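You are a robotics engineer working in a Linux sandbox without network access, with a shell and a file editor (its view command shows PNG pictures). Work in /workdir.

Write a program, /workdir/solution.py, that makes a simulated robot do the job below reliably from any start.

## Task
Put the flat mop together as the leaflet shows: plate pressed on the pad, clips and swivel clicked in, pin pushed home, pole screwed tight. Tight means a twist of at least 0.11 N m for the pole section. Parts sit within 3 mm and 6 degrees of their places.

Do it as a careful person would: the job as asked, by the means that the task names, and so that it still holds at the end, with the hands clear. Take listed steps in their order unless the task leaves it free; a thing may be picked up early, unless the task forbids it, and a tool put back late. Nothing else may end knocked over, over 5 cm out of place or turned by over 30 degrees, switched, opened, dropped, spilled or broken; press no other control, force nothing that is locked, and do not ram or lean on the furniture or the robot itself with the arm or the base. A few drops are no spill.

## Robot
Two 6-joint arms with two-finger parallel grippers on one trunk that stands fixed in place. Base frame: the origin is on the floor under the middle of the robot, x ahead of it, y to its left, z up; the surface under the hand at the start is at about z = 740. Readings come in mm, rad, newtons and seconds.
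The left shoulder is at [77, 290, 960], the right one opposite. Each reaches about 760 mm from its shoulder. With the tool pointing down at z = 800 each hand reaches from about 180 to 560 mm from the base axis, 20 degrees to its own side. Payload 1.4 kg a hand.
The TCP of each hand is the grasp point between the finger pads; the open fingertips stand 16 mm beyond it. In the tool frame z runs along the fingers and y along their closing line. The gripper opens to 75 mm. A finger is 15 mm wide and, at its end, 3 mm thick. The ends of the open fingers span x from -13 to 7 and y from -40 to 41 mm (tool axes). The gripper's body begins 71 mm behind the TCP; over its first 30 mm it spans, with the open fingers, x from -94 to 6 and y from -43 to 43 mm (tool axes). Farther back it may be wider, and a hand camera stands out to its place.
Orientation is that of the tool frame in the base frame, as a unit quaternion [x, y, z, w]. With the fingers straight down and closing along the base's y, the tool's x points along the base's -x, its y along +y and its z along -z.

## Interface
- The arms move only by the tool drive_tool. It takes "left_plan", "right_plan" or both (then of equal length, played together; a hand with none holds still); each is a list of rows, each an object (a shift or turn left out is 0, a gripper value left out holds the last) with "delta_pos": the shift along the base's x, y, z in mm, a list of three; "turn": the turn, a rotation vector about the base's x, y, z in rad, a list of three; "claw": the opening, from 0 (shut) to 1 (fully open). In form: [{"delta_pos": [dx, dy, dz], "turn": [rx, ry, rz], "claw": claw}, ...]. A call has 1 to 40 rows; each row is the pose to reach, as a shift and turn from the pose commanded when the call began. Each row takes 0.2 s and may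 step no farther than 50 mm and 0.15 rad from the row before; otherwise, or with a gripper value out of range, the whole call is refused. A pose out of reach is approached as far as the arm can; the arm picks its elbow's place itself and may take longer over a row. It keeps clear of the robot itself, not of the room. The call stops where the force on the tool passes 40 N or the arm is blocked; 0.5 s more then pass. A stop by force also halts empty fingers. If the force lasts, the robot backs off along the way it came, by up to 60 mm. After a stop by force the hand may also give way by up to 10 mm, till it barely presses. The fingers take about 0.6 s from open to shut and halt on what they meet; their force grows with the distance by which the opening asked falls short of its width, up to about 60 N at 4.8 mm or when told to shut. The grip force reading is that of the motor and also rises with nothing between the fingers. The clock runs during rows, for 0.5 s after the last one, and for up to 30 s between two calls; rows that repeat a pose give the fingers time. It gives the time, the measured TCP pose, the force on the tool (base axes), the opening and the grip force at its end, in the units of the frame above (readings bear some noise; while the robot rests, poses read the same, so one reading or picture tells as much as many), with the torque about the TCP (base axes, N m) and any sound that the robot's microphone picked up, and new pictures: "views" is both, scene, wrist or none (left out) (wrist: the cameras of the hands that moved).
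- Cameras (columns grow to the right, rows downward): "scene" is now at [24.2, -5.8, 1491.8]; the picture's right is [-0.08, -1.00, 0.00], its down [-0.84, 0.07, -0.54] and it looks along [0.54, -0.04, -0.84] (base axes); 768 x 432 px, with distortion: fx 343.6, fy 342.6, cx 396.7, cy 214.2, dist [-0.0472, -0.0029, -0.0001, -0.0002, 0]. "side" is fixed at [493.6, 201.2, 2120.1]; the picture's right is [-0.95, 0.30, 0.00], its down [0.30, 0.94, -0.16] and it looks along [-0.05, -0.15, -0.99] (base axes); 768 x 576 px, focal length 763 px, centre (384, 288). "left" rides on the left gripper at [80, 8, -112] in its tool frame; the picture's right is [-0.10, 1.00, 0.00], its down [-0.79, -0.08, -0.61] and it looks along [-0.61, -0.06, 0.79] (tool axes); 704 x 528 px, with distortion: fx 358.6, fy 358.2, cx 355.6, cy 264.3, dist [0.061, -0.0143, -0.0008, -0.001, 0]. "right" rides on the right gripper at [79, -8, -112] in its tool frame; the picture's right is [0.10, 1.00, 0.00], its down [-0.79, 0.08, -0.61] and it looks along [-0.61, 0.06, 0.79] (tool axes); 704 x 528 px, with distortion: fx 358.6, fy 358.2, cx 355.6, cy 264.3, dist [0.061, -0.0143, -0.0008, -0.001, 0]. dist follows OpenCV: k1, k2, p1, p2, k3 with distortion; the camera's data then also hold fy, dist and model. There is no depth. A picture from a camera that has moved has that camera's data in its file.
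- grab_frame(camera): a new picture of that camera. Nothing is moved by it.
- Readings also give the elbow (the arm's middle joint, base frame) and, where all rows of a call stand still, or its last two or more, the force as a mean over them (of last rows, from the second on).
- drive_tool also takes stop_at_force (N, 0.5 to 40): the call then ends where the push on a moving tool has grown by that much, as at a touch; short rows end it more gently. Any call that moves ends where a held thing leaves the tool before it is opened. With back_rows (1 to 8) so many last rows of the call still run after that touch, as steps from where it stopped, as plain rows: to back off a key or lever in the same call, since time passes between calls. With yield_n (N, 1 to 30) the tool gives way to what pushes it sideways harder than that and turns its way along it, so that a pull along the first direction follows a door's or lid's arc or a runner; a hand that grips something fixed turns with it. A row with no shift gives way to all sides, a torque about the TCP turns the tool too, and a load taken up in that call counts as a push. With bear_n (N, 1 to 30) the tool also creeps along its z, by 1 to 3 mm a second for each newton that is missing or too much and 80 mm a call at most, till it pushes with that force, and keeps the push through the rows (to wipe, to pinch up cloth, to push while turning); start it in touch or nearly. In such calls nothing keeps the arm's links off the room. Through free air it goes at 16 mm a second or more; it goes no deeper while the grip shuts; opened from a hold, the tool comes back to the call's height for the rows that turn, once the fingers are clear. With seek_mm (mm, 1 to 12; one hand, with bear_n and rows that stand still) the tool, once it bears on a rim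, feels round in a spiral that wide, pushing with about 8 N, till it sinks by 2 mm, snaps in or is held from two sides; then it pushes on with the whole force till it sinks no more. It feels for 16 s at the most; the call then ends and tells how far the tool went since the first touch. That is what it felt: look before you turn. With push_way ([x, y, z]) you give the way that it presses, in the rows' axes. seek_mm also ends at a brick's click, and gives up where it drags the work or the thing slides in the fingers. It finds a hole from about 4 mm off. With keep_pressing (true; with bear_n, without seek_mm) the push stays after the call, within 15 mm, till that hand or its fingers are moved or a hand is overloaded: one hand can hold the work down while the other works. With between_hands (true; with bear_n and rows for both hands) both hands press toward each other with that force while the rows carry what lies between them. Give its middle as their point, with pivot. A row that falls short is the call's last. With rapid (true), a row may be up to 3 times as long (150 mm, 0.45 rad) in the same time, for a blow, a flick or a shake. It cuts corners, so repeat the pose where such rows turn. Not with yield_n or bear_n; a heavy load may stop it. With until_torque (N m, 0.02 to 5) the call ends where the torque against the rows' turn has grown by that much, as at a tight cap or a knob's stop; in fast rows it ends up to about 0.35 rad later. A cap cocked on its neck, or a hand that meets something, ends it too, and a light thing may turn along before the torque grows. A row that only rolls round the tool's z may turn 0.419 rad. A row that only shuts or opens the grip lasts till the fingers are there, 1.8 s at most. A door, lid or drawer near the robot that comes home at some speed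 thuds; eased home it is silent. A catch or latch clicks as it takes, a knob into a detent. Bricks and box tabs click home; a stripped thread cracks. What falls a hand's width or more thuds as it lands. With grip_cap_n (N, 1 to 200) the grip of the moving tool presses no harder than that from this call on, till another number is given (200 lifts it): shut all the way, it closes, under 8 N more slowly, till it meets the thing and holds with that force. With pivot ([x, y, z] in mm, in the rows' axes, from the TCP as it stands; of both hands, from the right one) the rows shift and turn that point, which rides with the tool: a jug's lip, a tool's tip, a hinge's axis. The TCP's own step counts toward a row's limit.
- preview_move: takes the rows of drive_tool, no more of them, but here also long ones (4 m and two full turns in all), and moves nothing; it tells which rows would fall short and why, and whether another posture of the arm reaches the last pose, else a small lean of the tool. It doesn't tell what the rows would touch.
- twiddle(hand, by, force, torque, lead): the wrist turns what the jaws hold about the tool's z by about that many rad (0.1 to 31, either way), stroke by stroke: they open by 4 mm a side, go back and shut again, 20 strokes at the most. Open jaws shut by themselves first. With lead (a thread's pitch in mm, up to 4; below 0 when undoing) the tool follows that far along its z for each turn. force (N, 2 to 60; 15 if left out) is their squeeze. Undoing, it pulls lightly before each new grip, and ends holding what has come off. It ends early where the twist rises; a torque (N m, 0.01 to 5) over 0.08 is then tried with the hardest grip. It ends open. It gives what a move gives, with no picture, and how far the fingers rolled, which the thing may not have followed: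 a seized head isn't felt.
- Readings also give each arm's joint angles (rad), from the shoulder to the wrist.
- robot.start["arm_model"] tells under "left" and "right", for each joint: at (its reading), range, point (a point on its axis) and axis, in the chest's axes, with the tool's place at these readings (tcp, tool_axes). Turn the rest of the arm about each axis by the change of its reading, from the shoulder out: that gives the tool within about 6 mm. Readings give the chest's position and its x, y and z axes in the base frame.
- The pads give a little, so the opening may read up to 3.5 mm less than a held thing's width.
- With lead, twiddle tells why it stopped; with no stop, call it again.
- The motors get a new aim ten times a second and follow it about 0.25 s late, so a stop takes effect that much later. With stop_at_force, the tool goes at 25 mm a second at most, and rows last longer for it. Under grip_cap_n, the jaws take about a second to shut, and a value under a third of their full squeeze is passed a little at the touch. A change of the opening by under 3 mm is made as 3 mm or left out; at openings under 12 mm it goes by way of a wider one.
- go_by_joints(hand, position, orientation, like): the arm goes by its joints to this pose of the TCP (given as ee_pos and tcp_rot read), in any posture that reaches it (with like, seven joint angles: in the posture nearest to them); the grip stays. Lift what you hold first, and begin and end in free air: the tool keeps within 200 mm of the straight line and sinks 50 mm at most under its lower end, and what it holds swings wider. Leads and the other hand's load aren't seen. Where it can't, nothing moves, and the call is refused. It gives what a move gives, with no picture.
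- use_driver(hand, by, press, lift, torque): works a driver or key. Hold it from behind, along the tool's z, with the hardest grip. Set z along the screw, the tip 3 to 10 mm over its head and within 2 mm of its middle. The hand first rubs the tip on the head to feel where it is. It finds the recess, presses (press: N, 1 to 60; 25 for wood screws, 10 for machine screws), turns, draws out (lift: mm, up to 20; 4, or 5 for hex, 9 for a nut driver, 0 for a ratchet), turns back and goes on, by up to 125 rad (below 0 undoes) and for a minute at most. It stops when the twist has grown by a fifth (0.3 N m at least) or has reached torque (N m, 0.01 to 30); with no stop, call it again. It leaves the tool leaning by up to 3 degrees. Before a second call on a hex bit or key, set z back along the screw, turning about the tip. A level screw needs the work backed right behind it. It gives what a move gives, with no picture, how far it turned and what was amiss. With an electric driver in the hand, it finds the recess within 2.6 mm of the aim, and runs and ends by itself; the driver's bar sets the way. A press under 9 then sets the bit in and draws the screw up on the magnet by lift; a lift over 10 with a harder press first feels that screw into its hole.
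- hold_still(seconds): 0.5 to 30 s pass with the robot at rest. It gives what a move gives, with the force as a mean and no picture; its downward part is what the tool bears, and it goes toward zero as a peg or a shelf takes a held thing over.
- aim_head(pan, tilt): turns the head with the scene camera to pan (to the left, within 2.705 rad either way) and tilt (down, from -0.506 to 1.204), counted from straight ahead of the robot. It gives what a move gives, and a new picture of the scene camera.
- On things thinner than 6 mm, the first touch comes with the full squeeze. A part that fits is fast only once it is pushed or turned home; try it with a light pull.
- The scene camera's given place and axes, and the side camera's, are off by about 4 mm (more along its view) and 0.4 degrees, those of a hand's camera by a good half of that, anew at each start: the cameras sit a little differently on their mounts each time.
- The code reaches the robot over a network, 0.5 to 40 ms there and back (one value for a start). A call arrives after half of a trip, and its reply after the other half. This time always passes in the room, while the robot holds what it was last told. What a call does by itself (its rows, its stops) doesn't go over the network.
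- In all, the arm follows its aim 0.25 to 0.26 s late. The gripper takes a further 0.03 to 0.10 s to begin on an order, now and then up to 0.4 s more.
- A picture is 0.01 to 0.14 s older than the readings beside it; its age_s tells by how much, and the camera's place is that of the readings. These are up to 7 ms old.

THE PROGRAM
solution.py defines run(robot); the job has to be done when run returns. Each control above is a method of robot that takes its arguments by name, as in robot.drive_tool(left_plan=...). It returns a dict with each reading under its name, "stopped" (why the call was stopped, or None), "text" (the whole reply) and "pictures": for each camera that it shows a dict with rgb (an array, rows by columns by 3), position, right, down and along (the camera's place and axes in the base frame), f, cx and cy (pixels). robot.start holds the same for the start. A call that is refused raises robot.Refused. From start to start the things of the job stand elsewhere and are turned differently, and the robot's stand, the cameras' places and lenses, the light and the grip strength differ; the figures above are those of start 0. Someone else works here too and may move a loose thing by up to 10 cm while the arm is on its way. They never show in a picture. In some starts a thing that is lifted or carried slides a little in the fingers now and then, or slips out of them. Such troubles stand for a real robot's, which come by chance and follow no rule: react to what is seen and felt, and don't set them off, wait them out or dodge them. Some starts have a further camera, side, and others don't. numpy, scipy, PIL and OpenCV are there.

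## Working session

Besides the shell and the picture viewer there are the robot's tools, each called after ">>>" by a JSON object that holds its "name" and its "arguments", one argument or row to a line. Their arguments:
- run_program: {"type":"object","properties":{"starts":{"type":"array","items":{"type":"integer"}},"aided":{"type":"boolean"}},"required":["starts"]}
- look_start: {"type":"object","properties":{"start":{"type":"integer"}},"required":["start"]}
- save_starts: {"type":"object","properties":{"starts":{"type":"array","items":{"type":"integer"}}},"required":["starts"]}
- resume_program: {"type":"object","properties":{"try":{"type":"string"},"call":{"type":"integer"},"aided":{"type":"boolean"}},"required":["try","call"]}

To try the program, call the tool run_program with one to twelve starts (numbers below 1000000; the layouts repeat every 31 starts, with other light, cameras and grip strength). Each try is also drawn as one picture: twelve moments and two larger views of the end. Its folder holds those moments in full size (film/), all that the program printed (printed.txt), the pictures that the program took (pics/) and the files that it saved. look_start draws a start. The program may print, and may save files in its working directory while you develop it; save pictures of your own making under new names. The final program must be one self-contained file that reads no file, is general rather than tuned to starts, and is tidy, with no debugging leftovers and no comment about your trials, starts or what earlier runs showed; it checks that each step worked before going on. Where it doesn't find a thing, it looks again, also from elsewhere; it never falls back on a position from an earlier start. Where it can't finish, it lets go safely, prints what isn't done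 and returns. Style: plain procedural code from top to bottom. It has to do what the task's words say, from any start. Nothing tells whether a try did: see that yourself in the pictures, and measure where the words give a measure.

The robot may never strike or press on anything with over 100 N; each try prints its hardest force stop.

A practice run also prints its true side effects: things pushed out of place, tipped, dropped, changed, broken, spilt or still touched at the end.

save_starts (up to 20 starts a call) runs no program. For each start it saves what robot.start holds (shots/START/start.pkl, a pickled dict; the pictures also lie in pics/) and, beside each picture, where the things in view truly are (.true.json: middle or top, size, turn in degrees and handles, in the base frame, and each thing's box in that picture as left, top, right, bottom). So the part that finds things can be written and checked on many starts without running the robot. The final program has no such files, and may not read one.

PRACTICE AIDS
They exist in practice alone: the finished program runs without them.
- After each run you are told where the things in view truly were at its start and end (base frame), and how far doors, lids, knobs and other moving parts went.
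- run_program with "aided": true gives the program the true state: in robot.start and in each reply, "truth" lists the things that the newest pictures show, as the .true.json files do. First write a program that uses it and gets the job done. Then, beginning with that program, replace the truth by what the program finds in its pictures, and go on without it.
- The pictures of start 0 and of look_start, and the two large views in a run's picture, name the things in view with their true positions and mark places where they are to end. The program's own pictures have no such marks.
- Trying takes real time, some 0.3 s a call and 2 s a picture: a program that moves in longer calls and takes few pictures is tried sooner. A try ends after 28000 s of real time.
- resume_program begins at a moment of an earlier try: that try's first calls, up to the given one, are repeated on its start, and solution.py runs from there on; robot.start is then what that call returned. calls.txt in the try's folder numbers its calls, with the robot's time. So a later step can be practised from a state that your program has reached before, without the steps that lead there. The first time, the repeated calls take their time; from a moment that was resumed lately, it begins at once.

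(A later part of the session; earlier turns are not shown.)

```bash
cd /workdir && cat src/j_steps.py
```

```text
# ---------------------------------------------------------------- putting a held part into its seat

FORK_SEAT = pose(None, (0, 0, 3.5))
SEATS = {"clip": [pose(None, (s * SLOT_AT, 0, PLATE_TOP - 7.3)) for s in (1, -1)], "fork": [FORK_SEAT],
         "socket": [shifted(FORK_SEAT, (HOLE_AT - 14) * UP)],
         "pin": [pose(spin(2, a)) @ pose(None, (0, -13, 3.5 + HOLE_AT)) for a in (0, math.pi)],
         "pole": [shifted(FORK_SEAT, (HOLE_AT + 70 - STUB) * UP)]}

# For each kind of part, in mm: how deep its seat is, how well it has to be lined up, how much may be left to go in the end,
# how far it may then be off the seat's line, and how far past the rim the pushes are aimed.
ENTRIES = {"clip": (8, 0.6, 5.5, 2.2, (9,)), "fork": (20.5, 0.6, 16.0, 2.2, (9, 22)), "socket": (26, 0.6, 2.0, 2.5, (9, 29, 34, 40)),
           "pin": (32, 0.8, 32.8, 1.4, (6,)), "pole": (26, 1.2, 17.0, 14.0, (10, 20))}
GAP, HOVER = 4.5, 32.0


def lose_mop():
    S["upset"].add("plate")
    raise Trouble("the mop isn't where it was seen")


def watch(hand, point, name, toward, distance, slope, room=22):
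    """Bring the other hand's camera to see a point where this hand works. Tells whether it could."""
    S["busy"] = {hand}
    for _ in range(2):
        q, _ = viewpoint(OTHER[hand], point, name, distance, slope=slope, room=room, toward=toward)
        if q is not None:
            travel(OTHER[hand], q, 75.0)
            S["busy"].add(OTHER[hand])
            return True
    park(OTHER[hand])
    return False


def dismiss(hand):
    """Send the hand that has looked on back to its side."""
    park(OTHER[hand])
    S["busy"].clear()


def onlooker_view(hand):
    """The other hand's view of the mop, or else the head's, brought into line with where the mop is thought to be."""
    view = dict(hand_view(OTHER[hand]) if OTHER[hand] in S["busy"] else head_view(), loose=belief(5, 1.2))
    fit([view], [body(mop_pieces(), S["at"]["plate"], belief(0.1, 0.01))], surroundings("plate", *S["seat"]), (24, 16, 10, 7, 5))
    return view


def sight_seat(hand, seat, earlier=(), strict=True):
    """Measure the held part against the mop, with the other hand's camera too if that is near. Gives the part's goal."""
    views, name = [hand_view(hand), *earlier], S["load"][hand][0]
    if OTHER[hand] in S["busy"]:
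        views.append(onlooker_view(hand))
    mop = body(mop_pieces(), S["at"]["plate"], belief((2.5, 2.5, 2), (0.4, 0.4, 0.7)))
    held, mop = fit(views, [held_body(hand), mop], surroundings(name, "plate", *S["seat"]), (14, 10, 7, 5, 3, 2, 2))
    note('seat', name, round(held['score'], 2), round(mop['score'], 2), D(twist(inv(mop['T'] @ seat) @ held['T'], np.eye(4))), truly('plate', kind_of(name).replace('pole', 'section')))
    if strict and (mop["score"] < 0.3 or held["score"] < 0.25):
        raise Trouble(f"the {kind_of(name)} or the mop isn't where it should be")
    note_grip(hand, held["T"])
    if mop["score"] > 0.3:
        put("plate", mop["T"])
    return S["at"]["plate"] @ seat


def short_of(name, goal):
    """How far a part still has to go into its seat, and how far it is off that line."""
    off, way = goal[:3, 3] - S["at"][name][:3, 3], way_in(name, goal)
    return off @ way, np.linalg.norm(off - (off @ way) * way)


def line_up(hand, target, gap, tolerance, bias):
    """Run up to a gap before a target, stroke after stroke, till the held part arrives in line. Gives the tool's pose and the bias."""
    name = S["load"][hand][0]
    T = tool_for(hand, shifted(target, -gap * way_in(name, target)))
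    for k in range(10):
        lack = come_in(hand, T, way_in(name, target), 0, bias)
        note('stroke', k, (S['at'][name] - target)[:3, 3])
        if short_of(name, target)[1] < tolerance + 0.08 * k:
            break
        bias = bias + lack / min(k + (2.5 if bias.any() else 1.5), 3)
    return T, bias


def weave(hand, goal):
    """Bear lightly on what stops the held part and move it to and fro and round, wider and wider, till it sinks."""
    name, t = S["load"][hand][0], np.linspace(0, 2 * math.pi, 37)
    start = shifted(goal, short_of(name, goal)[0] * UP)
    for size in (3.0, 6.0, 9.0):
        sway = pose(spin(2, 0.07 * np.sin(t)), size * np.column_stack([0.5 * np.sin(2 * t), np.sin(3 * t), 0 * t]))
        q, ok = joints_for(hand, tool_for(hand, start @ sway), 0.0)
        if not ok.all() or short_of(name, start)[0] < -3:
            break
        lead = give(hand, q[0], -3.5 * UP) + 0.8 * FRICTION * np.sign(np.diff(q, axis=0))
        send({hand: (np.vstack([timed(hand, q[:1] + lead[0], 9.0), q[2:] + lead[1:]]), None)})
        note('weave', size, (S['at'][name] - goal)[:3, 3], S['force'][hand])


def insert(hand, seat, goal, aim=sight_seat):
    """Bring the held part into its seat without force: measure, line up before the rim, go on, and see that it went in."""
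    name, bias = S["load"][hand][0], np.zeros(6)
    depth, tolerance, most_left, most_aside, pushes = ENTRIES[kind_of(name)]
    way, across = way_in(name, goal), tool(hand)[:3, 1]
    for number in range(10):
        come_in(hand, tool_for(hand, shifted(goal, -(depth + 10) * way)), way, 0, bias)
        check_grip(hand)
        if number == 1 and OTHER[hand] not in S["busy"]:
            watch(hand, goal[:3, 3] - depth * way, name, across * np.sign(across @ (0.5, SIDE[hand], 0)), (160, 220), (22, 40), 30)
        target = shifted(aim(hand, seat), np.cross(way, S["rng"].normal(0, min(1.0, 0.3 * max(0, number - 1)), 3)))
        T, bias = line_up(hand, target, depth + GAP, tolerance, bias)
        for start, end in zip((-GAP, *pushes), pushes):
            come_in(hand, T, way, GAP + end, bias, GAP + start)
            note('went on', (S['at'][name] - target)[:3, 3])
            goal = sight_seat(hand, seat)
            if name not in ("pin", "pole") and short_of(name, goal)[0] > max(most_left, depth - end + 5.5):
                weave(hand, goal)
                goal = sight_seat(hand, seat)
            left, aside = short_of(name, goal)
            if not 1 < left < depth - 2.5:
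                break
        note('insert', name, number, round(left, 1), round(aside, 1), S['force'][hand])
        if left < most_left and aside < most_aside:
            return goal
    raise Trouble(f"the {kind_of(name)} doesn't go into its place")


def bring(name, seats, short=0.0):
    """Fetch a part and carry it to before one of its seats, wherever the mop then lies. Gives the hand and the seat."""
    lay_ready(ACROSS if kind_of(name) == "clip" else END_ON, 15 if name == "pole" else 4)
    seats, depth = [T for seat in seats for T in twins(name, seat)], ENTRIES[kind_of(name)][0] + POLE_SLIDE * (name == "pole")

    def goals():
        return [shifted(T, -short * way_in(name, T)) for T in S["at"]["plate"] @ seats]

    hand, goal = fetch(name, goals, depth + 30 - short)
    seat = seats[np.abs(np.array(goals()) - goal).sum((1, 2)).argmin()]
    for _ in range(3):
        goal = S["at"]["plate"] @ seat
        carry(hand, shifted(goal, -(depth + 20) * way_in(name, goal)))
        if name == "pole" and watch(hand, apply(goal, 35 * UP), name, SIDE[hand] * EY, (200, 260), (25, 45), 35):
            found = spot_plate(hand_view(OTHER[hand]))
        else:
            found = spot_plate(hand_view(hand))
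        put(name, tool(hand) @ S["load"][hand][1])
        if found and np.linalg.norm((S["at"]["plate"] @ seat - goal)[:3, 3]) < 8:
            return hand, seat
    lose_mop()


def leave_in(hand, seat):
    """Let go of a part that now sits on the mop."""
    S["seat"][S["load"][hand][0]] = seat
    settle_mop(2, 0.5)
    let_go(hand)


def look_in_seat(name, point):
    """Measure from two sides how a part sits on the mop. Gives its twist off its seat in the plate's axes, or None."""
    seat, lines, views = S["seat"][name], [], []
    for side in (1, -1, 0):
        toward = side * S["at"]["plate"][:3, 0] + 0.4 * EX
        view = len(views) < 2 and close_view(name, apply(S["at"]["plate"] @ seat, point), (170, 230), (22, 45), lines, toward)
        result = view and spot_plate(view)
        if result:
            views.append(dict(view, T=inv(result["T"]) @ view["T"]))
    if not views:
        lose_mop()
    plate = S["at"]["plate"]
    views = [dict(view, T=plate @ view["T"], loose=belief(1, 0.2)) for view in views]
    bodies = [body([(form_of(name), np.eye(4))], plate @ seat, belief(5, 4)), body(mop_pieces(name), plate, belief(0.1, 0.02))]
    part = fit(views, bodies, surroundings("plate", *S["seat"]), (14, 10, 7, 5, 3, 2, 2))[0]
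    note('in seat', name, len(views), round(part['score'], 2), round(part['count']), D(twist(inv(plate) @ part['T'], seat)), truly('plate', kind_of(name).replace('pole', 'section')))
    return twist(inv(plate) @ part["T"], seat) if part["score"] > 0.35 else None


def unseat(name, steps):
    """A part has turned out not to be in its seat: it is a loose thing again, and these steps are to be done anew."""
    del S["seat"][name]
    S["upset"].add(name)
    S["done"] -= set(steps)
    raise Trouble(f"the {kind_of(name)} isn't in its place")


# ---------------------------------------------------------------- the steps of the leaflet


def prepare():
    """Find the table and the things on it, and learn the arms' errors."""
    for pan in (0.0, 0.5, -0.5):
        call("aim_head", pan=pan, tilt=1.0)
        view = head_view()
        if not pan:
            find_table(view)
        matches = survey(view, [name for name in THINGS if name not in S["at"]])
        note('survey', {name: round(m, 2) for name, m in matches.items()})
        if "plate" in S["at"]:
            break
    else:
        hunt("plate")
    if pan:
        call("aim_head", pan=0.0, tilt=1.0)
    plate_may_have_moved(2.0, 0.5)
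    for hand in HANDS:
        calibrate(hand)
    for name in PARTS:
        if name not in S["at"]:
            hunt(name)


def clear_off(name, room):
    """Move the small parts aside that lie on the plate or the pad or right beside it."""
    for part in SMALL_PARTS:
        points = apply(inv(S["at"][name]), apply(S["at"][part], form_of(part)["core"]))
        if (np.abs(points[:, :2]) < np.add(corners_of(name).max(0)[:2], room)).all(1).any():
            move_aside(part)


def pad_views(hand, pad):
    """Views of the held plate over the pad, from both sides of the end that the other hand can get at."""
    end, views = pad[:3, 0] * np.sign(pad[1, 0] * SIDE[OTHER[hand]]), []
    for side in (-0.8, 0.8):
        if watch(hand, pad[:3, 3] + 125 * end + 15 * UP, "plate", side * EX - end, (220, 300), (35, 55), 30) or (side > 0 and not views):
            views.append(dict(onlooker_view(hand), loose=belief(4, 0.6)))
    return views


def sight_pad(hand, views):
    """Measure the held plate against the pad under it. Gives the plate's goal."""
    pad = body([(FORMS["pad"], np.eye(4))], S["at"]["pad"], belief((4, 4, 1.5), (0.3, 0.3, 1.5)))
    plate, pad = fit([hand_view(hand), *views], [held_body(hand), pad], surroundings("plate", "pad"), (16, 12, 9, 7, 5, 3, 2, 2))
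    note('pad', len(views), round(plate['score'], 2), round(pad['score'], 2), round(pad['count']), D(twist(plate['T'], nearest_twin('plate', shifted(pad['T'], 9 * UP), plate['T']))), truly('pad', 'plate'))
    if plate["score"] < 0.35 or pad["score"] < 0.3:
        raise Trouble("the plate or the pad isn't where it should be")
    note_grip(hand, plate["T"])
    put("pad", pad["T"])
    return nearest_twin("plate", shifted(pad["T"], PAD_TOP * UP), plate["T"])


def pad_hangs_on(views):
    """Tell whether the pad's border shows all round the lifted plate."""
    border = np.vstack([samples((-170, s * 51, 0), (170, s * 51, 0), 6) for s in (1, -1)]
                       + [samples((s * 168.5, -45, 0), (s * 168.5, 45, 0), 3) for s in (1, -1)])
    tints = []
    for view in views:
        image = np.where(silhouette(view, ["plate"], 1) | (view["free"] == 0), np.nan, tint(view["rgb"]))
        pixels = project(view, apply(S["at"]["plate"], border))[None].astype(np.float32)
        tints += [value for value in cv2.remap(image, pixels, None, cv2.INTER_NEAREST, borderValue=np.nan)[0] if np.isfinite(value)]
    note('lifted', len(tints), tints and np.percentile(tints, (10, 20, 50, 90)), truly('pad', 'plate'))
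    return len(tints) > 10 and np.percentile(tints, 20) > 0.04


def land_plate(hand, goal, onlooker):
    """Line the plate up over the pad, as a camera that has stood still sees it, and bring it down till it just touches."""
    bias, still = np.zeros(6), onlooker.get("hand") == OTHER[hand] and OTHER[hand] in S["busy"]
    for gap in (9.0, GAP, GAP, GAP, GAP, GAP):
        T, bias = line_up(hand, goal, gap, 0.55 if gap == GAP else 1.2, bias)
        check_load(hand)
        if still:
            view = dict(hand_view(OTHER[hand]), T=onlooker["T"])
            seen = fit_one(view, FORMS["plate"], S["at"]["plate"], belief((3, 3, 0.3), (0.15, 0.15, 0.3)), surroundings("plate"))
            note('landing', gap, round(seen['score'], 2), D(twist(seen['T'], S['at']['plate'])), D(twist(seen['T'], goal)), truly('pad', 'plate'))
            if seen["score"] > 0.4:
                note_grip(hand, seen["T"])
        left, aside = short_of("plate", goal)
        if gap == GAP and aside < 0.9 and left < GAP + 2:
            break
    come_in(hand, T, -UP, left + 1, bias, 0)
    note('went on', left, (S['at']['plate'] - goal)[:3, 3])


def lay_plate():
    """Set the plate on the pad and press it, till the pad comes up with it."""
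    if "pad" not in S["seat"]:
        clear_off("plate", 8)
        clear_off("pad", 12)
        if np.linalg.norm((S["at"]["plate"] - S["at"]["pad"])[:2, 3]) > 60:
            inspect("pad")
    hand, goal = fetch("plate", lambda: twins("plate", shifted(level(S["at"]["pad"], TABLE), PAD_TOP * UP)))
    carry(hand, shifted(goal, HOVER * UP))
    for force in (26, 32, 36, 36, None):
        come_in(hand, tool_for(hand, shifted(goal, HOVER * UP)), -UP)
        check_load(hand)
        views = pad_views(hand, goal)
        if "pad" in S["seat"]:
            if pad_hangs_on(views):
                return dismiss(hand)
            del S["seat"]["pad"]
            put("pad", shifted(goal, -PAD_TOP * UP))
        if force:
            goal = sight_pad(hand, views)
            land_plate(hand, goal, views[-1])
            T, S["seat"]["pad"] = tool(hand), pose(None, -PAD_TOP * UP)
            press((hand, T, -force * UP), ramp=6)
            press((hand, T, 0 * UP), ramp=8)
            slide(hand, shifted(T, 20 * UP), free=False)
    raise Trouble("the pad doesn't stick to the plate")


def bench_cost(places, bench):
    """How awkward it is for the next steps to have the mop lie at these places."""
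    turn = wrap(np.arctan2(places[:, 1, 0], places[:, 0, 0]) - heading(bench), math.pi)
    return (np.linalg.norm((places[:, :2, 3] - bench[:2, 3]) / (50, 55), axis=1) ** 2 + (turn / (0.13 if bench is END_ON else 0.3)) ** 2
            + 0.6 * mop_room_cost(places, ("plate", "pad")))
< truncated lines 303-390 >
...d see a point, clear of the other arm's commands."""
    rng, n, plate, force = S["rng"], 40000, S["at"]["plate"], -HOLD * UP - BRACE * way
    along = rng.uniform(35, 105, n)
    tips = apply(plate, np.column_stack([along * rng.choice((-1, 1), n), rng.uniform(-28, 28, n), np.full(n, PLATE_TOP)]))
    R = spin(2, rng.uniform(-math.pi, math.pi, n)) @ spin(1, rng.uniform(0.1, 0.95, n)) @ spin(2, rng.uniform(-math.pi, math.pi, n))
    T = tips_on(R @ TOOL_DOWN, tips)
    q, ok = joints_for(hand, T, 0.1)
    above, ok_above = joints_for(hand, shifted(T, 25 * UP), 0.05)
    T, q, above, along = (a[ok & ok_above] for a in (T, q, above, along))
    in_view = shows(hand, T, point)
    share = bearable(hand, q, force)
    leant = q + share[:, None] * (tip_slopes(hand, q) @ force) / STIFFNESS / 1000
    holding = share * (0.58 * HOLD + BRACE) * (1 - along / 175)
    order = np.argsort(-holding + 2 * ~in_view + 99 * ((leant < Q_LOW) | (leant > Q_HIGH)).any(1))
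    for best in np.array_split(order, len(order) // 300 + 1):
        for postures, skip, least in ((q, ("plate",), 10), (above, (), 10), (q, (), -2)):
            best = best[clearance(hand, postures[best], 0.0, skip=skip, alone=True) > least] if len(best) else best
        for postures, theirs in itertools.product((leant, q, above), sweep):
            best = best[arm_gaps(hand, *arm_balls(hand, postures[best], hand_balls(hand, 0.0)), theirs) > 10] if len(best) else best
        if len(best):
            break
    else:
        raise Trouble("no room to hold the mop down")
    note('hold', holding[best[0]], in_view[best[0]], 0, along[best[0]], np.degrees(q[best[0]]).round())
    S["busy"].update(HANDS)
    set_grip(hand, 0.0)
    travel(hand, above[best[0]])
    come_in(hand, T[best[0]], -UP, 5.0)
    rest = tool(hand)
    press((hand, rest, -10 * UP))
    return rest


def refit_load(hand, views, angles, slides):
    """Fit a held part that may have turned between the fingers and slid along its own axis. Tells how well it is met."""
    name, tips, fits = S["load"][hand][0], apply(tool(hand), 7 * UP), []
    for angle, slid in itertools.product(angles, slides):
        T = turned(shifted(S["at"][name], -slid * S["at"][name][:3, 2]), math.radians(angle) * tool(hand)[:3, 1], tips)
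        prior = about(tips - T[:3, 3], belief((1.5, 1.5, 1.5 + 0.2 * max(slides)), 5, T[:3, :3]))
        result = fit([dict(view) for view in views], [body([(form_of(name), np.eye(4))], T, prior)], surroundings(name),
                     (20, 14, 10, 7, 5, 3, 2, 2))[0]
        fits.append(dict(result, merit=result["score"] - 0.002 * abs(angle) - 0.001 * slid))
    best = max(fits, key=lambda result: result["merit"])
    note('refit', name, len(views), round(best['score'], 2), round(best['count']), D(twist(best['T'], S['at'][name])), truly('section', 'pin'))
    if best["score"] > 0.4:
        note_grip(hand, best["T"])
    return best["score"]


def sight_pin(hand, seat):
    """Measure the held pin against the mop, with the other hand's camera from the side."""
    goal = sight_seat(hand, seat)
    across = S["at"]["plate"][:3, 0]
    if watch(hand, apply(S["at"]["pin"], 20 * EY), "pin", across * np.sign(across @ (0.5, SIDE[hand], 0)), (150, 210), (15, 40), 30):
        refit_load(hand, [hand_view(hand), dict(onlooker_view(hand), loose=belief(1.5, 0.4))], range(-12, 13, 6), (0,))
        goal = sight_seat(hand, seat)
    return goal


def pin_seat():
    """The pin's seat on the side where it sticks, and how far it is from home."""
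    seat = min(SEATS["pin"], key=lambda T: np.linalg.norm((T - S["seat"]["pin"])[:3, 3]))
    return seat, -(inv(seat) @ S["seat"]["pin"])[1, 3]


def measure_pin():
    off = look_in_seat("pin", -12 * EY)
    if off is None or np.linalg.norm(np.cross(off[:3], EY)) > 6:
        unseat("pin", ())
    S["seat"]["pin"] = shifted(S["seat"]["pin"], off[1] * EY)
    put("plate", S["at"]["plate"])
    return pin_seat()[1]


def grasp_in_seat(name, opening):
    """Take hold of a part that sticks in the mop. Gives the hand."""
    costs = goal_costs(name, [S["at"][name]], 10)
    hand = min(HANDS, key=lambda hand: costs[hand][0].min())
    local = S["seat"][name] @ GRASPS[name]["T"][costs[hand][0].argmin()]
    if not np.isfinite(costs[hand][0].min()) or not approach(hand, "plate", local, opening):
        raise Trouble(f"the {name} can't be taken where it sticks")
    set_grip(hand, 0.0)
    return hand


def push_pin(hand, seat, rest):
    """Push the held pin on, harder and harder, while the other hand bears down and against it, till it is about halfway in."""
    goal = S["at"]["plate"] @ seat
    for force in (*range(5, 25, 2), 0):
        left, way = short_of("pin", goal)[0], goal[:3, 1]
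        force *= left > 15
        pressed = press((hand, tool_for(hand, shifted(goal, -left * way)), max(1, force) * way),
                        (OTHER[hand], rest, -min(HOLD, 10 + 1.5 * force) * UP - min(BRACE, 0.7 * force) * way), ramp=4 if force else 8)
        goal = sight_seat(hand, seat, strict=False)
        note('press', force, S['force'][hand], S['force'][OTHER[hand]])
        if not force:
            return goal
        if not pressed or short_of("pin", goal)[1] > 4:
            return ease_off(hand, seat, rest)


def start_pin():
    """Push the pin in till the fingers can span its head and the fork, while the other hand holds the mop."""
    if "pin" in S["seat"]:
        hand, seat = grasp_in_seat("pin", 38.0), pin_seat()[0]
        del S["seat"]["pin"]
        S["load"][hand], S["width"][hand] = ("pin", inv(tool(hand)) @ S["at"]["pin"]), 16
    else:
        hand, seat = bring("pin", SEATS["pin"], 12)
    S["sticking"] = seat
    goal, other = sight_pin(hand, seat), OTHER[hand]
    way = goal[:3, 1]
    sweep = [leaning(hand, tool_for(hand, shifted(goal, -left * way)), force * way) for left, force in ((60, 0), (30, 0), (14, 0), (22, 20))]
    rest = hold_down(other, sweep, goal[:3, 3] - 5 * way, way)
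    if short_of("pin", goal)[0] > 31:
        insert(hand, seat, goal)
    goal = push_pin(hand, seat, rest)
    leave_in(hand, seat @ pose(None, (0, -short_of("pin", goal)[0], 0)))
    press((other, rest, 0 * UP), ramp=6)
    slide(other, shifted(tool(other), 35 * UP), free=False)
    dismiss(hand)


def squeeze_pose(seat, left):
    """A hand and a tool pose (in the plate's frame) whose fingers close on the pin's head and the fork's far cheek.

    For the last part of the way they keep beside the hole, where the pin's tip comes out.
    """
    way, choices = (S["at"]["plate"] @ seat)[:3, 1], []
    for hand, slant, flip in itertools.product(HANDS, np.radians(np.r_[-56:-15:4, 16:57:4]), (0, math.pi)):
        R = spin(1, slant) @ spin(2, flip) @ TOOL_DOWN
        local = pose(seat[:3, :3] @ R, apply(seat, (0, (5 - left) / 2, 0) - R @ (1, 0, 21.3 if left < 18 else 11)))
        T = S["at"]["plate"] @ local
        q, ok = joints_for(hand, np.array([T, shifted(T, -STANDOFF * T[:3, 2]), shifted(T, left / 2 * way)]), 0.05)
        if ok.all() and min(clearance(hand, q[:2], min(75, 58 + left), alone=True).min(),
                            clearance(hand, q[2], 47.0, skip=("pin", "fork"), alone=True)[0]) > 0.5:
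            margin = np.minimum(q[0] - Q_LOW, Q_HIGH - q[0])
            choices.append((2 * np.exp(-margin / 0.15).sum() + 4 * abs(abs(slant) - 0.65) + 0.5 * S["rng"].random(), hand, local))
    if not choices:
        lay_ready(END_ON, 1)
        raise Trouble("no room to push the pin home")
    return min(choices, key=lambda choice: choice[0])[1:]


def squeeze_pin():
    """Push the pin on by closing the fingers on its head and the fork. Gives how wide they then stand."""
    seat, left = pin_seat()
    hand, local = squeeze_pose(seat, left)
    if not approach(hand, "plate", local, min(75, 58 + left)):
        lose_mop()
    for cap in (14, 22, 30, 42):
        set_grip(hand, 0.0, grip_cap_n=cap)
        note('cap', cap, S['opening'][hand], S['sounds'])
    width = S["opening"][hand]
    if width > 44:
        S["seat"]["pin"] = shifted(S["seat"]["pin"], seat[:3, 1] * (left - max(0, width - 46.8)))
    set_grip(hand, min(75, max(62, width + 12)), grip_cap_n=200)
    slide(hand, shifted(tool(hand), -STANDOFF * tool(hand)[:3, 2]))
    settle_mop(6, 1)
    return width


def push_pin_home():
    width = 75.0
    for _ in range(7):
        left = measure_pin() if "pin" in S["seat"] else np.inf
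        if left < 3 and 44 < width < 47.8:
            return
        if left > 24:
            start_pin()
        else:
            width = squeeze_pin()
    raise Trouble("the pin isn't home")


def sight_pole(hand, seat):
    """Measure the pole's end against the socket, with the other hand's camera from two sides."""
    goal, views = S["at"]["plate"] @ seat, []
    gap = short_of("pole", goal)[0]
    for side, toward in enumerate((SIDE[hand] * EY, EX)):
        if watch(hand, apply(goal, (17 + gap / 2) * UP), "pole", toward, (115 + gap, 165 + gap), (20, 35), 35) or (side and not views):
            views.append(dict(onlooker_view(hand), loose=belief(1.5, 0.4)))
    if refit_load(hand, views, range(-16, 17, 4), (0, 17, 34, 51)) < 0.5:
        raise Trouble("the pole doesn't sit well in the fingers")
    return sight_seat(hand, seat, [dict(view, loose=belief(5, 1.2)) for view in views[:len(views) - (OTHER[hand] in S["busy"])]])


def start_pole():
    """Stand the pole in the socket, on its thread; the hand keeps hold of it."""
    hand, seat = bring("pole", SEATS["pole"])
    goal = insert(hand, seat, sight_pole(hand, seat), sight_pole)
    S["seat"]["pole"], S["load"][hand], S["screwing"] = shifted(seat, short_of("pole", goal)[0] * UP), None, hand
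    dismiss(hand)


def arc(hand, T, point, angle):
    """The postures in which the tool goes round a point by an angle, as far as it can."""
    q, ok = joints_for(hand, orbit(T, point, np.linspace(0, angle, math.ceil(abs(angle) / 0.06) + 1)), 0.06)
    return q[:np.cumprod(ok).sum()]


def swing(hand, path, force):
    rows = led(hand, path) + [give(hand, q, force) for q in path]
    send({hand: (np.vstack([timed(hand, rows[:1], 20.0), rows[1:], rows[-1]]), None)}, force.any())


def mop_from_above(T):
    """Where the head's camera has the mop, starting from a pose."""
    return fit([head_view()], [body(mop_pieces("pole"), T, belief((8, 8, 3), (0.5, 0.5, 5)))], surroundings("plate", *S["seat"]), (5, 5, 5, 4, 3, 2, 2))[0]["T"]


def grasp_pole():
    """Take hold of the pole where it stands in the socket. Gives the hand."""
    inspect("plate")
    costs = goal_costs("pole", [S["at"]["pole"]], 10)
    hand = min(HANDS, key=lambda hand: costs[hand][0].min())
    if not np.isfinite(costs[hand][0].min()) or not approach(hand, "pole", GRASPS["pole"]["T"][costs[hand][0].argmin()], 52.0):
        raise Trouble("the pole can't be taken where it stands")
    set_grip(hand, 0.0)
    return hand


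def screw_pole():
    """Turn the pole stroke by stroke, a little at a time, till the twist rises or the mop turns along."""
    hand = S.pop("screwing", None) or grasp_pole()
    T, point = tool(hand), apply(S["at"]["plate"], SEATS["pole"][0][:3, 3])
    T = shifted(T, (point - apply(T, 7 * UP)) * (1, 1, 0))
    seen, twists = mop_from_above(S["at"]["plate"]), [0.0, 0.0]
    for stroke in range(16):
        path = arc(hand, T, point, 2.3)
        if len(path) < 10:
            raise Trouble("no room to turn the pole")
        for k in range(1, len(path), 3):
            swing(hand, path[k:k + 3], -3 * UP)
            twists.append(S["torque"][hand][2])
            note('turn', stroke, k, twists[-1], S['force'][hand], round(tool(hand)[2, 3], 1), S['sounds'][-1:])
            tight = np.mean(twists[-3:]) > TIGHT
            if tight:
                break
        press((hand, tool(hand), 0 * UP))
        set_grip(hand, 52.0)
        now = mop_from_above(seen)
        moved, seen = twist(now, seen) * (1, 1, 0, 0, 0, 1), now
        note('stroke', stroke, D(moved), truly('section', 'socket', 'plate'))
        put("plate", nudged(S["at"]["plate"], moved))
        if tight or moved[5] < -0.1:
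            break
        T, point = shifted(T, moved[:3]), point + moved[:3]
        swing(hand, arc(hand, T, point, 2.3)[::-2], 0 * UP)
        come_in(hand, T, T[:3, 2])
        set_grip(hand, 0.0)
        if not 16 < S["opening"][hand] < 31:
            raise Trouble("the fingers have missed the pole")
    else:
        raise Trouble("the pole doesn't get tight")
    slide(hand, shifted(tool(hand), -60 * tool(hand)[:3, 2]))
    S["seat"]["pole"] = shifted(S["seat"]["pole"], UP * (SEATS["pole"][0] - S["seat"]["pole"])[2, 3])
    settle_mop(5, 2)
    if check_pole() > 2.5:
        raise Trouble("the pole isn't screwed home")


def check_pole():
    """See that the pole stands in the socket. Gives how far it is from home."""
    off = look_in_seat("pole", 35 * UP)
    if off is None:
        unseat("pole", ("pole stood in the socket",))
    S["seat"]["pole"] = shifted(S["seat"]["pole"], off[2] * UP)
    put("plate", S["at"]["plate"])
    return (S["seat"]["pole"] - SEATS["pole"][0])[2, 3]


TIGHT = 0.16
STEPS = {"things found": prepare, "plate pressed on the pad": lay_plate, "first clip clicked in": lambda: click_in("clip1"),
         "second clip clicked in": lambda: click_in("clip2"), "fork clicked in": lambda: click_in("fork"),
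         "socket set in the fork": set_socket, "pin pushed home": push_pin_home, "pole stood in the socket": start_pole,
         "pole screwed tight": screw_pole}


def withdraw():
    """Get both hands out of the work, with nothing left in them, and park them."""
    S["busy"].clear()
    S.pop("screwing", None)
    for hand in sorted(HANDS, key=lambda hand: S["load"][hand] is not None):
        back_off(hand)
    for hand in HANDS:
        park(hand)


def recover():
    withdraw()
    if "things found" in S["done"]:
        look_round()
    if S["seat"] and "plate" in S["upset"]:
        inspect("plate")
    if "socket" in S["seat"] and "pin" not in S["seat"]:
        check_socket()
    if "pole" in S["seat"]:
        check_pole()


def run(robot):
    begin(robot)
    clear_the_view()
    failures, troubled = dict.fromkeys(STEPS, 0), False
    for _ in range(50):
        step = next((step for step in STEPS if step not in S["done"]), None)
        if step is None or failures[step] >= 8:
            break
        try:
            if troubled:
                recover()
            troubled = False
            note('STEP', step)
            STEPS[step]()
            S["done"].add(step)
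            S["busy"].clear()
        except Trouble as trouble:
            note('TROUBLE', trouble)
            failures[step] += 1
            troubled = True
    try:
        withdraw()
    except Trouble as trouble:
        print("The hands could not be taken clear:", trouble)
    missing = [step for step in STEPS if step not in S["done"]]
    print("Not done: " + ", ".join(missing) if missing else "The mop is put together.")
```

```bash
cd /workdir && sed -n 298,392p src/j_steps.py
```

```text
def bench_cost(places, bench):
    """How awkward it is for the next steps to have the mop lie at these places."""
    turn = wrap(np.arctan2(places[:, 1, 0], places[:, 0, 0]) - heading(bench), math.pi)
    return (np.linalg.norm((places[:, :2, 3] - bench[:2, 3]) / (50, 55), axis=1) ** 2 + (turn / (0.13 if bench is END_ON else 0.3)) ** 2
            + 0.6 * mop_room_cost(places, ("plate", "pad")))


def lay_ready(bench, slack):
    """Set the mop down as near to a pose as there is room for, unless it lies well enough."""
    places = np.array([pose(spin(2, a + half) @ bench[:3, :3], bench[:3, 3] + (x, y, 0)) for x in range(-45, 136, 15)
                       for y in range(-140, 101, 20) for a in (-0.3, -0.15, 0, 0.15, 0.3, 0.6) for half in (0, math.pi)])
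    for _ in range(3):
        cost, hand = bench_cost(places, bench), holder_of("plate")
        if hand is None:
            inspect("plate")
            well = plate_lies_flat() and bench_cost(S["at"]["plate"][None], bench)[0] <= cost.min() + slack
            if well or not any(wanted.any() for wanted in pick_costs("plate")[1].values()):
                return
            hand, _ = fetch("plate", lambda: twins("plate", places[cost.argmin()]))
        cost += 0.2 * np.abs(wrap(np.arctan2(places[:, 1, 0], places[:, 0, 0]) - heading(S["at"]["plate"])))
        T = tool_for(hand, places)
        for poses in (T, shifted(T, 25 * UP), shifted(T, -STANDOFF * T[:, :3, 2])):
            cost[~joints_for(hand, poses, 0.07)[1]] = np.inf
        note('bench', places[cost.argmin()][:3, 3], np.degrees(heading(places[cost.argmin()])), cost.min())
        set_down(hand, places[cost.argmin()] if np.isfinite(cost.min()) else level(S["at"]["plate"], plate_height()))


def clicked():
    heard = re.findall("snap|click|pop", " ".join(S["sounds"]))
    return bool(heard) and heard[-1] != "pop"


def push_till_click(hand):
    """Push down harder and harder, and at last rocking, till there is a click. Tells whether there was."""
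    T = tool(hand)
    for force, rock in ((6, 0), (11, 0), (15, 0), (19, 0), (24, 0), (29, 0), (29, 0.2), (29, -0.2), (34, 0)):
        if not clicked():
            press((hand, T, -force * UP, rock * T[:3, 1]))
            note('press', force, S['force'][hand], S['sounds'])
    press((hand, T, -2 * UP), ramp=6)
    return clicked()


def tips_on(R, points):
    """The tool's poses, turned like this, in which its shut fingertips touch a level top at these points."""
    return pose(R, points - R @ (1, 0, 15) + UP * (5.6 * np.abs(R[..., 2, :1]) + 2.8 * np.abs(R[..., 2, 1:2])))


def click_in(name):
    """Push a clip or the fork into its seat till it clicks. A clip that won't is pressed on its top with the fingertips."""
    taken = [seat[:3, 3] for seat in S["seat"].values()]
    hand, seat = bring(name, [T for T in SEATS[kind_of(name)] if all(np.linalg.norm(T[:3, 3] - p) > 1 for p in taken)])
    S["sounds"].clear()
    insert(hand, seat, S["at"]["plate"] @ seat)
    dismiss(hand)
    if not push_till_click(hand) and name == "fork":
        raise Trouble("the fork doesn't click")
    leave_in(hand, seat)
    if not clicked() and name != "fork":
        set_grip(hand, 0.0)
        come_in(hand, tips_on(tool(hand)[:3, :3], apply(S["at"][name], 23 * UP)), -UP, 4.0)
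        push_till_click(hand)
        slide(hand, shifted(tool(hand), 35 * UP), free=False)
    if not clicked():
        unseat(name, ())


def set_socket():
    hand, seat = bring("socket", SEATS["socket"])
    insert(hand, seat, S["at"]["plate"] @ seat)
    dismiss(hand)
    leave_in(hand, seat)
    check_socket()


def check_socket():
    off = look_in_seat("socket", 45 * UP)
    if off is None or np.linalg.norm(off[:3]) > 2.5 or np.linalg.norm(off[3:5]) > 0.1:
        unseat("socket", ("socket set in the fork",))


def shows(hand, T, point):
    """Whether a hand's camera has a point in sight past its shut fingers, for an array of tool poses."""
    seen = (inv(T @ S["mount"][hand]) @ np.r_[point, 1])[:, :3]
    across, down = seen[:, 0] / np.maximum(seen[:, 2], 1), seen[:, 1] / np.maximum(seen[:, 2], 1)
    return (np.abs(across) < 0.75) & (np.abs(down) < 0.55) & ((down < -0.15) | (np.abs(across) > 0.25 + 0.3 * down))


HOLD, BRACE = 30.0, 13.0


def hold_down(hand, sweep, point, way):
    """Set shut fingers on the plate where they can hold it against a push and see a point, clear of the other arm's commands."""
    rng, n, plate, force = S["rng"], 40000, S["at"]["plate"], -HOLD * UP - BRACE * way
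    along = rng.uniform(35, 105, n)
```

```bash
cd /workdir && cat src/i_handle.py
```

```text
# ---------------------------------------------------------------- taking, carrying and setting down


def about(offset, prior):
    """A belief about a point at this offset from a thing's origin, as a belief about the thing."""
    lever = np.eye(6)
    lever[:3, 3:] = -skew(offset)
    return lever.T @ prior @ lever


def grip_prior(hand, name):
    """How surely a held thing sits where it is thought to: it turns about the fingertips."""
    return about((apply(tool(hand), 7 * UP) - S["at"][name][:3, 3]) * (name != "plate"),
                 belief((1.5, 0.7, 1.5), (3, 3, 3) if name in ("socket", "pole") else (1.2, 3, 1.2), tool(hand)[:3, :3]))


def held_body(hand):
    name = S["load"][hand][0]
    return body(mop_pieces() if name == "plate" else [(form_of(name), np.eye(4))], S["at"][name], grip_prior(hand, name))


def note_grip(hand, T):
    S["load"][hand] = (S["load"][hand][0], inv(tool(hand)) @ T)
    put(S["load"][hand][0], T)


def holds(hand):
    return -5 < S["opening"][hand] - S["width"][hand] < 2.5


def check_grip(hand):
    if not holds(hand):
        raise Trouble(f"the {hand} hand doesn't hold the {kind_of(S['load'][hand][0])}")


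def check_load(hand):
    """See how a part sits in the fingers. Of the pole, the hand's own camera sees only the bare tube."""
    check_grip(hand)
    name, held = S["load"][hand][0], held_body(hand)
    if name == "pole":
        return
    views, others = [hand_view(hand)], surroundings(name, *(S["seat"] if name == "plate" else ()))
    result = fit(views, [held], others, (14, 10, 7, 5, 3, 2, 2))[0]
    for _ in range(8):
        if result["score"] < 0.55:
            start = nudged(held["T"], S["rng"].multivariate_normal(np.zeros(6), 8 * np.linalg.inv(held["prior"])))
            again = fit(views, [dict(held, prior=held["prior"] / 16, start=start)], others, (20, 14, 10, 7, 5, 3, 2, 2))[0]
            result = again if again["score"] > result["score"] + 0.08 else result
    note('load', name, round(result['score'], 2), round(result['count']), D(twist(inv(tool(hand)) @ result['T'], S['load'][hand][1])))
    if result["score"] < 0.3:
        raise Trouble(f"the {kind_of(name)} doesn't sit well in the fingers")
    note_grip(hand, result["T"])


def approach(hand, name, G, opening):
    """Bring the open fingers to a pose on a thing, looking at it on the way. Tells whether it lay as it had seemed to."""
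    T, bias = S["at"][name] @ G, np.zeros(6)
    travel(hand, posture(hand, shifted(T, -STANDOFF * T[:3, 2])), opening)
    for standoff in (0.0,) if name == "pole" else (16.0, 0.0):
        result = spot(hand_view(hand), name)
        d = twist(result["T"] @ G, T) if result else np.full(6, np.inf)
        if np.linalg.norm(d[:3]) > 14 or np.linalg.norm(d[3:]) > 0.2:
            S["seen"].discard(name)
            slide(hand, shifted(T, -STANDOFF * T[:3, 2]))
            return False
        put(name, result["T"])
        T = result["T"] @ G
        lowest = apply(T, [(x, y * (opening - SPARE) / 2, 15) for x in (-4.6, 6.6) for y in (-1, 1)])[:, 2].min()
        T = shifted(T, UP * max(0, floor_under(name, result["T"]) + 2.5 - lowest))
        bias += come_in(hand, shifted(T, -standoff * T[:3, 2]), T[:3, 2], 0, bias) / (1.3 if standoff else 2.0)
    if miss(hand, T) > 2.0:
        come_in(hand, T, T[:3, 2], 0, bias)
    note('at grasp', D(twist(tool(hand), T)))
    return True


def take(hand, name, grasp):
    """Pick a part up. Tells whether it lay as it had seemed to."""
    G, width = (GRASPS[kind_of(name)][key][grasp] for key in ("T", "width"))
    if not approach(hand, name, G, open_for(width)):
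        return False
    set_grip(hand, 0.0)
    grip = inv(tool(hand)) @ S["at"][name]
    grip[1, 3] -= (grip @ G)[1, 3]
    S["load"][hand], S["width"][hand] = (name, grip), width
    S["seen"].discard(name)
    check_grip(hand)
    slide(hand, shifted(tool(hand), UP * (36 + POLE_SLIDE if name == "pole" else 22)), free=False)
    check_load(hand)
    return True


def tool_for(hand, place):
    return place @ inv(S["load"][hand][1])


def carry(hand, place):
    """Bring the held part to a place in the air, and see whether it still sits in the fingers as it did."""
    for _ in range(2):
        travel(hand, posture(hand, tool_for(hand, place)))
        check_load(hand)
        if miss(hand, tool_for(hand, place)) < 10:
            break


def let_go(hand):
    """Open the fingers without dragging the part and back the hand off."""
    load, S["load"][hand] = S["load"][hand], None
    if load and load[0] == "plate":
        settle_mop(5, 2)
    set_grip(hand, min(75.0, S["opening"][hand] + 18))
    T = tool(hand)
    slide(hand, shifted(T, -STANDOFF * T[:3, 2]))


def settle_mop(mm=3.0, degrees=0.7):
    put("plate", level(S["at"]["plate"], plate_height()))
    plate_may_have_moved(mm, degrees)


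def set_down(hand, place):
    name = S["load"][hand][0]
    carry(hand, shifted(place, 22 * UP))
    come_in(hand, tool_for(hand, place), -UP, 3.0)
    note('set down', name, D(twist(S['at'][name], place)))
    let_go(hand)
    put(name, resting(name, place[:3, :3], apply(S["at"][name], middle_of(name))) if name != "plate" else S["at"][name])
    S["seen"].add(name)
    if not spot(hand_view(hand), name):
        S["upset"].add(name)
        S["seen"].discard(name)


def fetch(name, goals, depth=STANDOFF):
    """Take a part so that it can go to one of its goals, setting it down to take it anew if need be."""
    for _ in range(8):
        if name not in S["seen"]:
            inspect(name)
        hand, grasp, place, last = plan(name, goals(), depth)
        note('plan', name, hand, 'final' if last else 'relay', GRASPS[kind_of(name)]['width'][grasp], 'tilts', np.degrees([tool_tilts(name, S['at'][name])[grasp], tool_tilts(name, place)[grasp]]), place[:3, 3])
        if take(hand, name, grasp):
            if last:
                return hand, place
            set_down(hand, place)
    raise Trouble(f"no good grasp on the {kind_of(name)}")


def move_aside(name):
    inspect(name)
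    here, good = pick_costs(name)
    cost, hand, grasp, place = cheapest(here, by_relay(name, {}, [np.eye(3)], good))
    if not np.isfinite(cost):
        cost, hand, grasp, place = cheapest(here, by_relay(name, {}, rests_of(name), good))
    if not np.isfinite(cost) or not take(hand, name, grasp):
        raise Trouble(f"the {kind_of(name)} can't be moved aside")
    set_down(hand, place)


def put_away(hand):
    """Lay down what a hand holds at a free place: the pole on its side, other things turned as they are."""
    name, T = S["load"][hand][0], S["at"][S["load"][hand][0]]
    R = T[:3, :3] if name != "plate" else spin(2, heading(T))
    if name == "pole":
        up = unit(np.cross(T[:3, 2], tool(hand)[:3, 1]))
        R = frame(-up * np.sign(up @ tool(hand)[:3, 2]), T[:3, 2]).T @ R
    if name == "plate":
        places = np.array([pose(spin(2, a) @ R, (x, y, plate_height())) for x in range(240, 600, 20) for y in range(-300, 301, 30) for a in (-0.3, 0, 0.3)])
        cost = mop_room_cost(places, ("plate",)) + np.linalg.norm(places[:, :3, 3] - T[:3, 3], axis=1) / 100
        places = places[np.argsort(cost)[:np.isfinite(cost).sum()]]
    else:
        places = [resting(name, spin(2, a) @ R, point) for point, _ in free_spots(name) for a in sorted(np.arange(-3, 3.2, 0.4), key=abs)]
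    for place in places:
        q, ok = joints_for(hand, tool_for(hand, shifted(place, np.outer((2, 30), UP))), 0.1)
        if (ok.all() and clearance(hand, q, open_for(S["width"][hand]), skip=(name,), alone=True).min() > 0
                and clearance(hand, q, 0.0, S["load"][hand], floor=TABLE - 30, alone=True).min() > 8
                and table_margin(apply(place, corners_of(name))).min() > (40 if name == "pole" else 0)):
            travel(hand, q[1])
            break
    else:
        place = resting(name, T[:3, :3], apply(T, middle_of(name)))
    slide(hand, tool_for(hand, place), 4.0, free=False)
    let_go(hand)


def back_off(hand):
    """Get a hand out of the work after a trouble; what it has lost or can't use is left to be found anew."""
    if parked(hand):
        return
    press((hand, tool(hand), 0 * UP), ramp=8)
    if S["load"][hand]:
        name = S["load"][hand][0]
        S["upset"].add(name)
        if holds(hand):
            slide(hand, shifted(tool(hand), 32 * UP), free=False)
            put_away(hand)
        S["load"][hand] = None
        if name == "plate":
            settle_mop(30, 10)
        else:
            put(name, resting(name, rest_like(name, S["at"][name]), apply(S["at"][name], middle_of(name))))
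    set_grip(hand, min(75.0, S["opening"][hand] + 18 * (S["opening"][hand] > 3)), grip_cap_n=200)
    T = tool(hand)
    for way in (-T[:3, 2], UP, unit(EX + UP), EX):
        try:
            return slide(hand, shifted(T, 40 * way), free=False)
        except Trouble:
            pass
```

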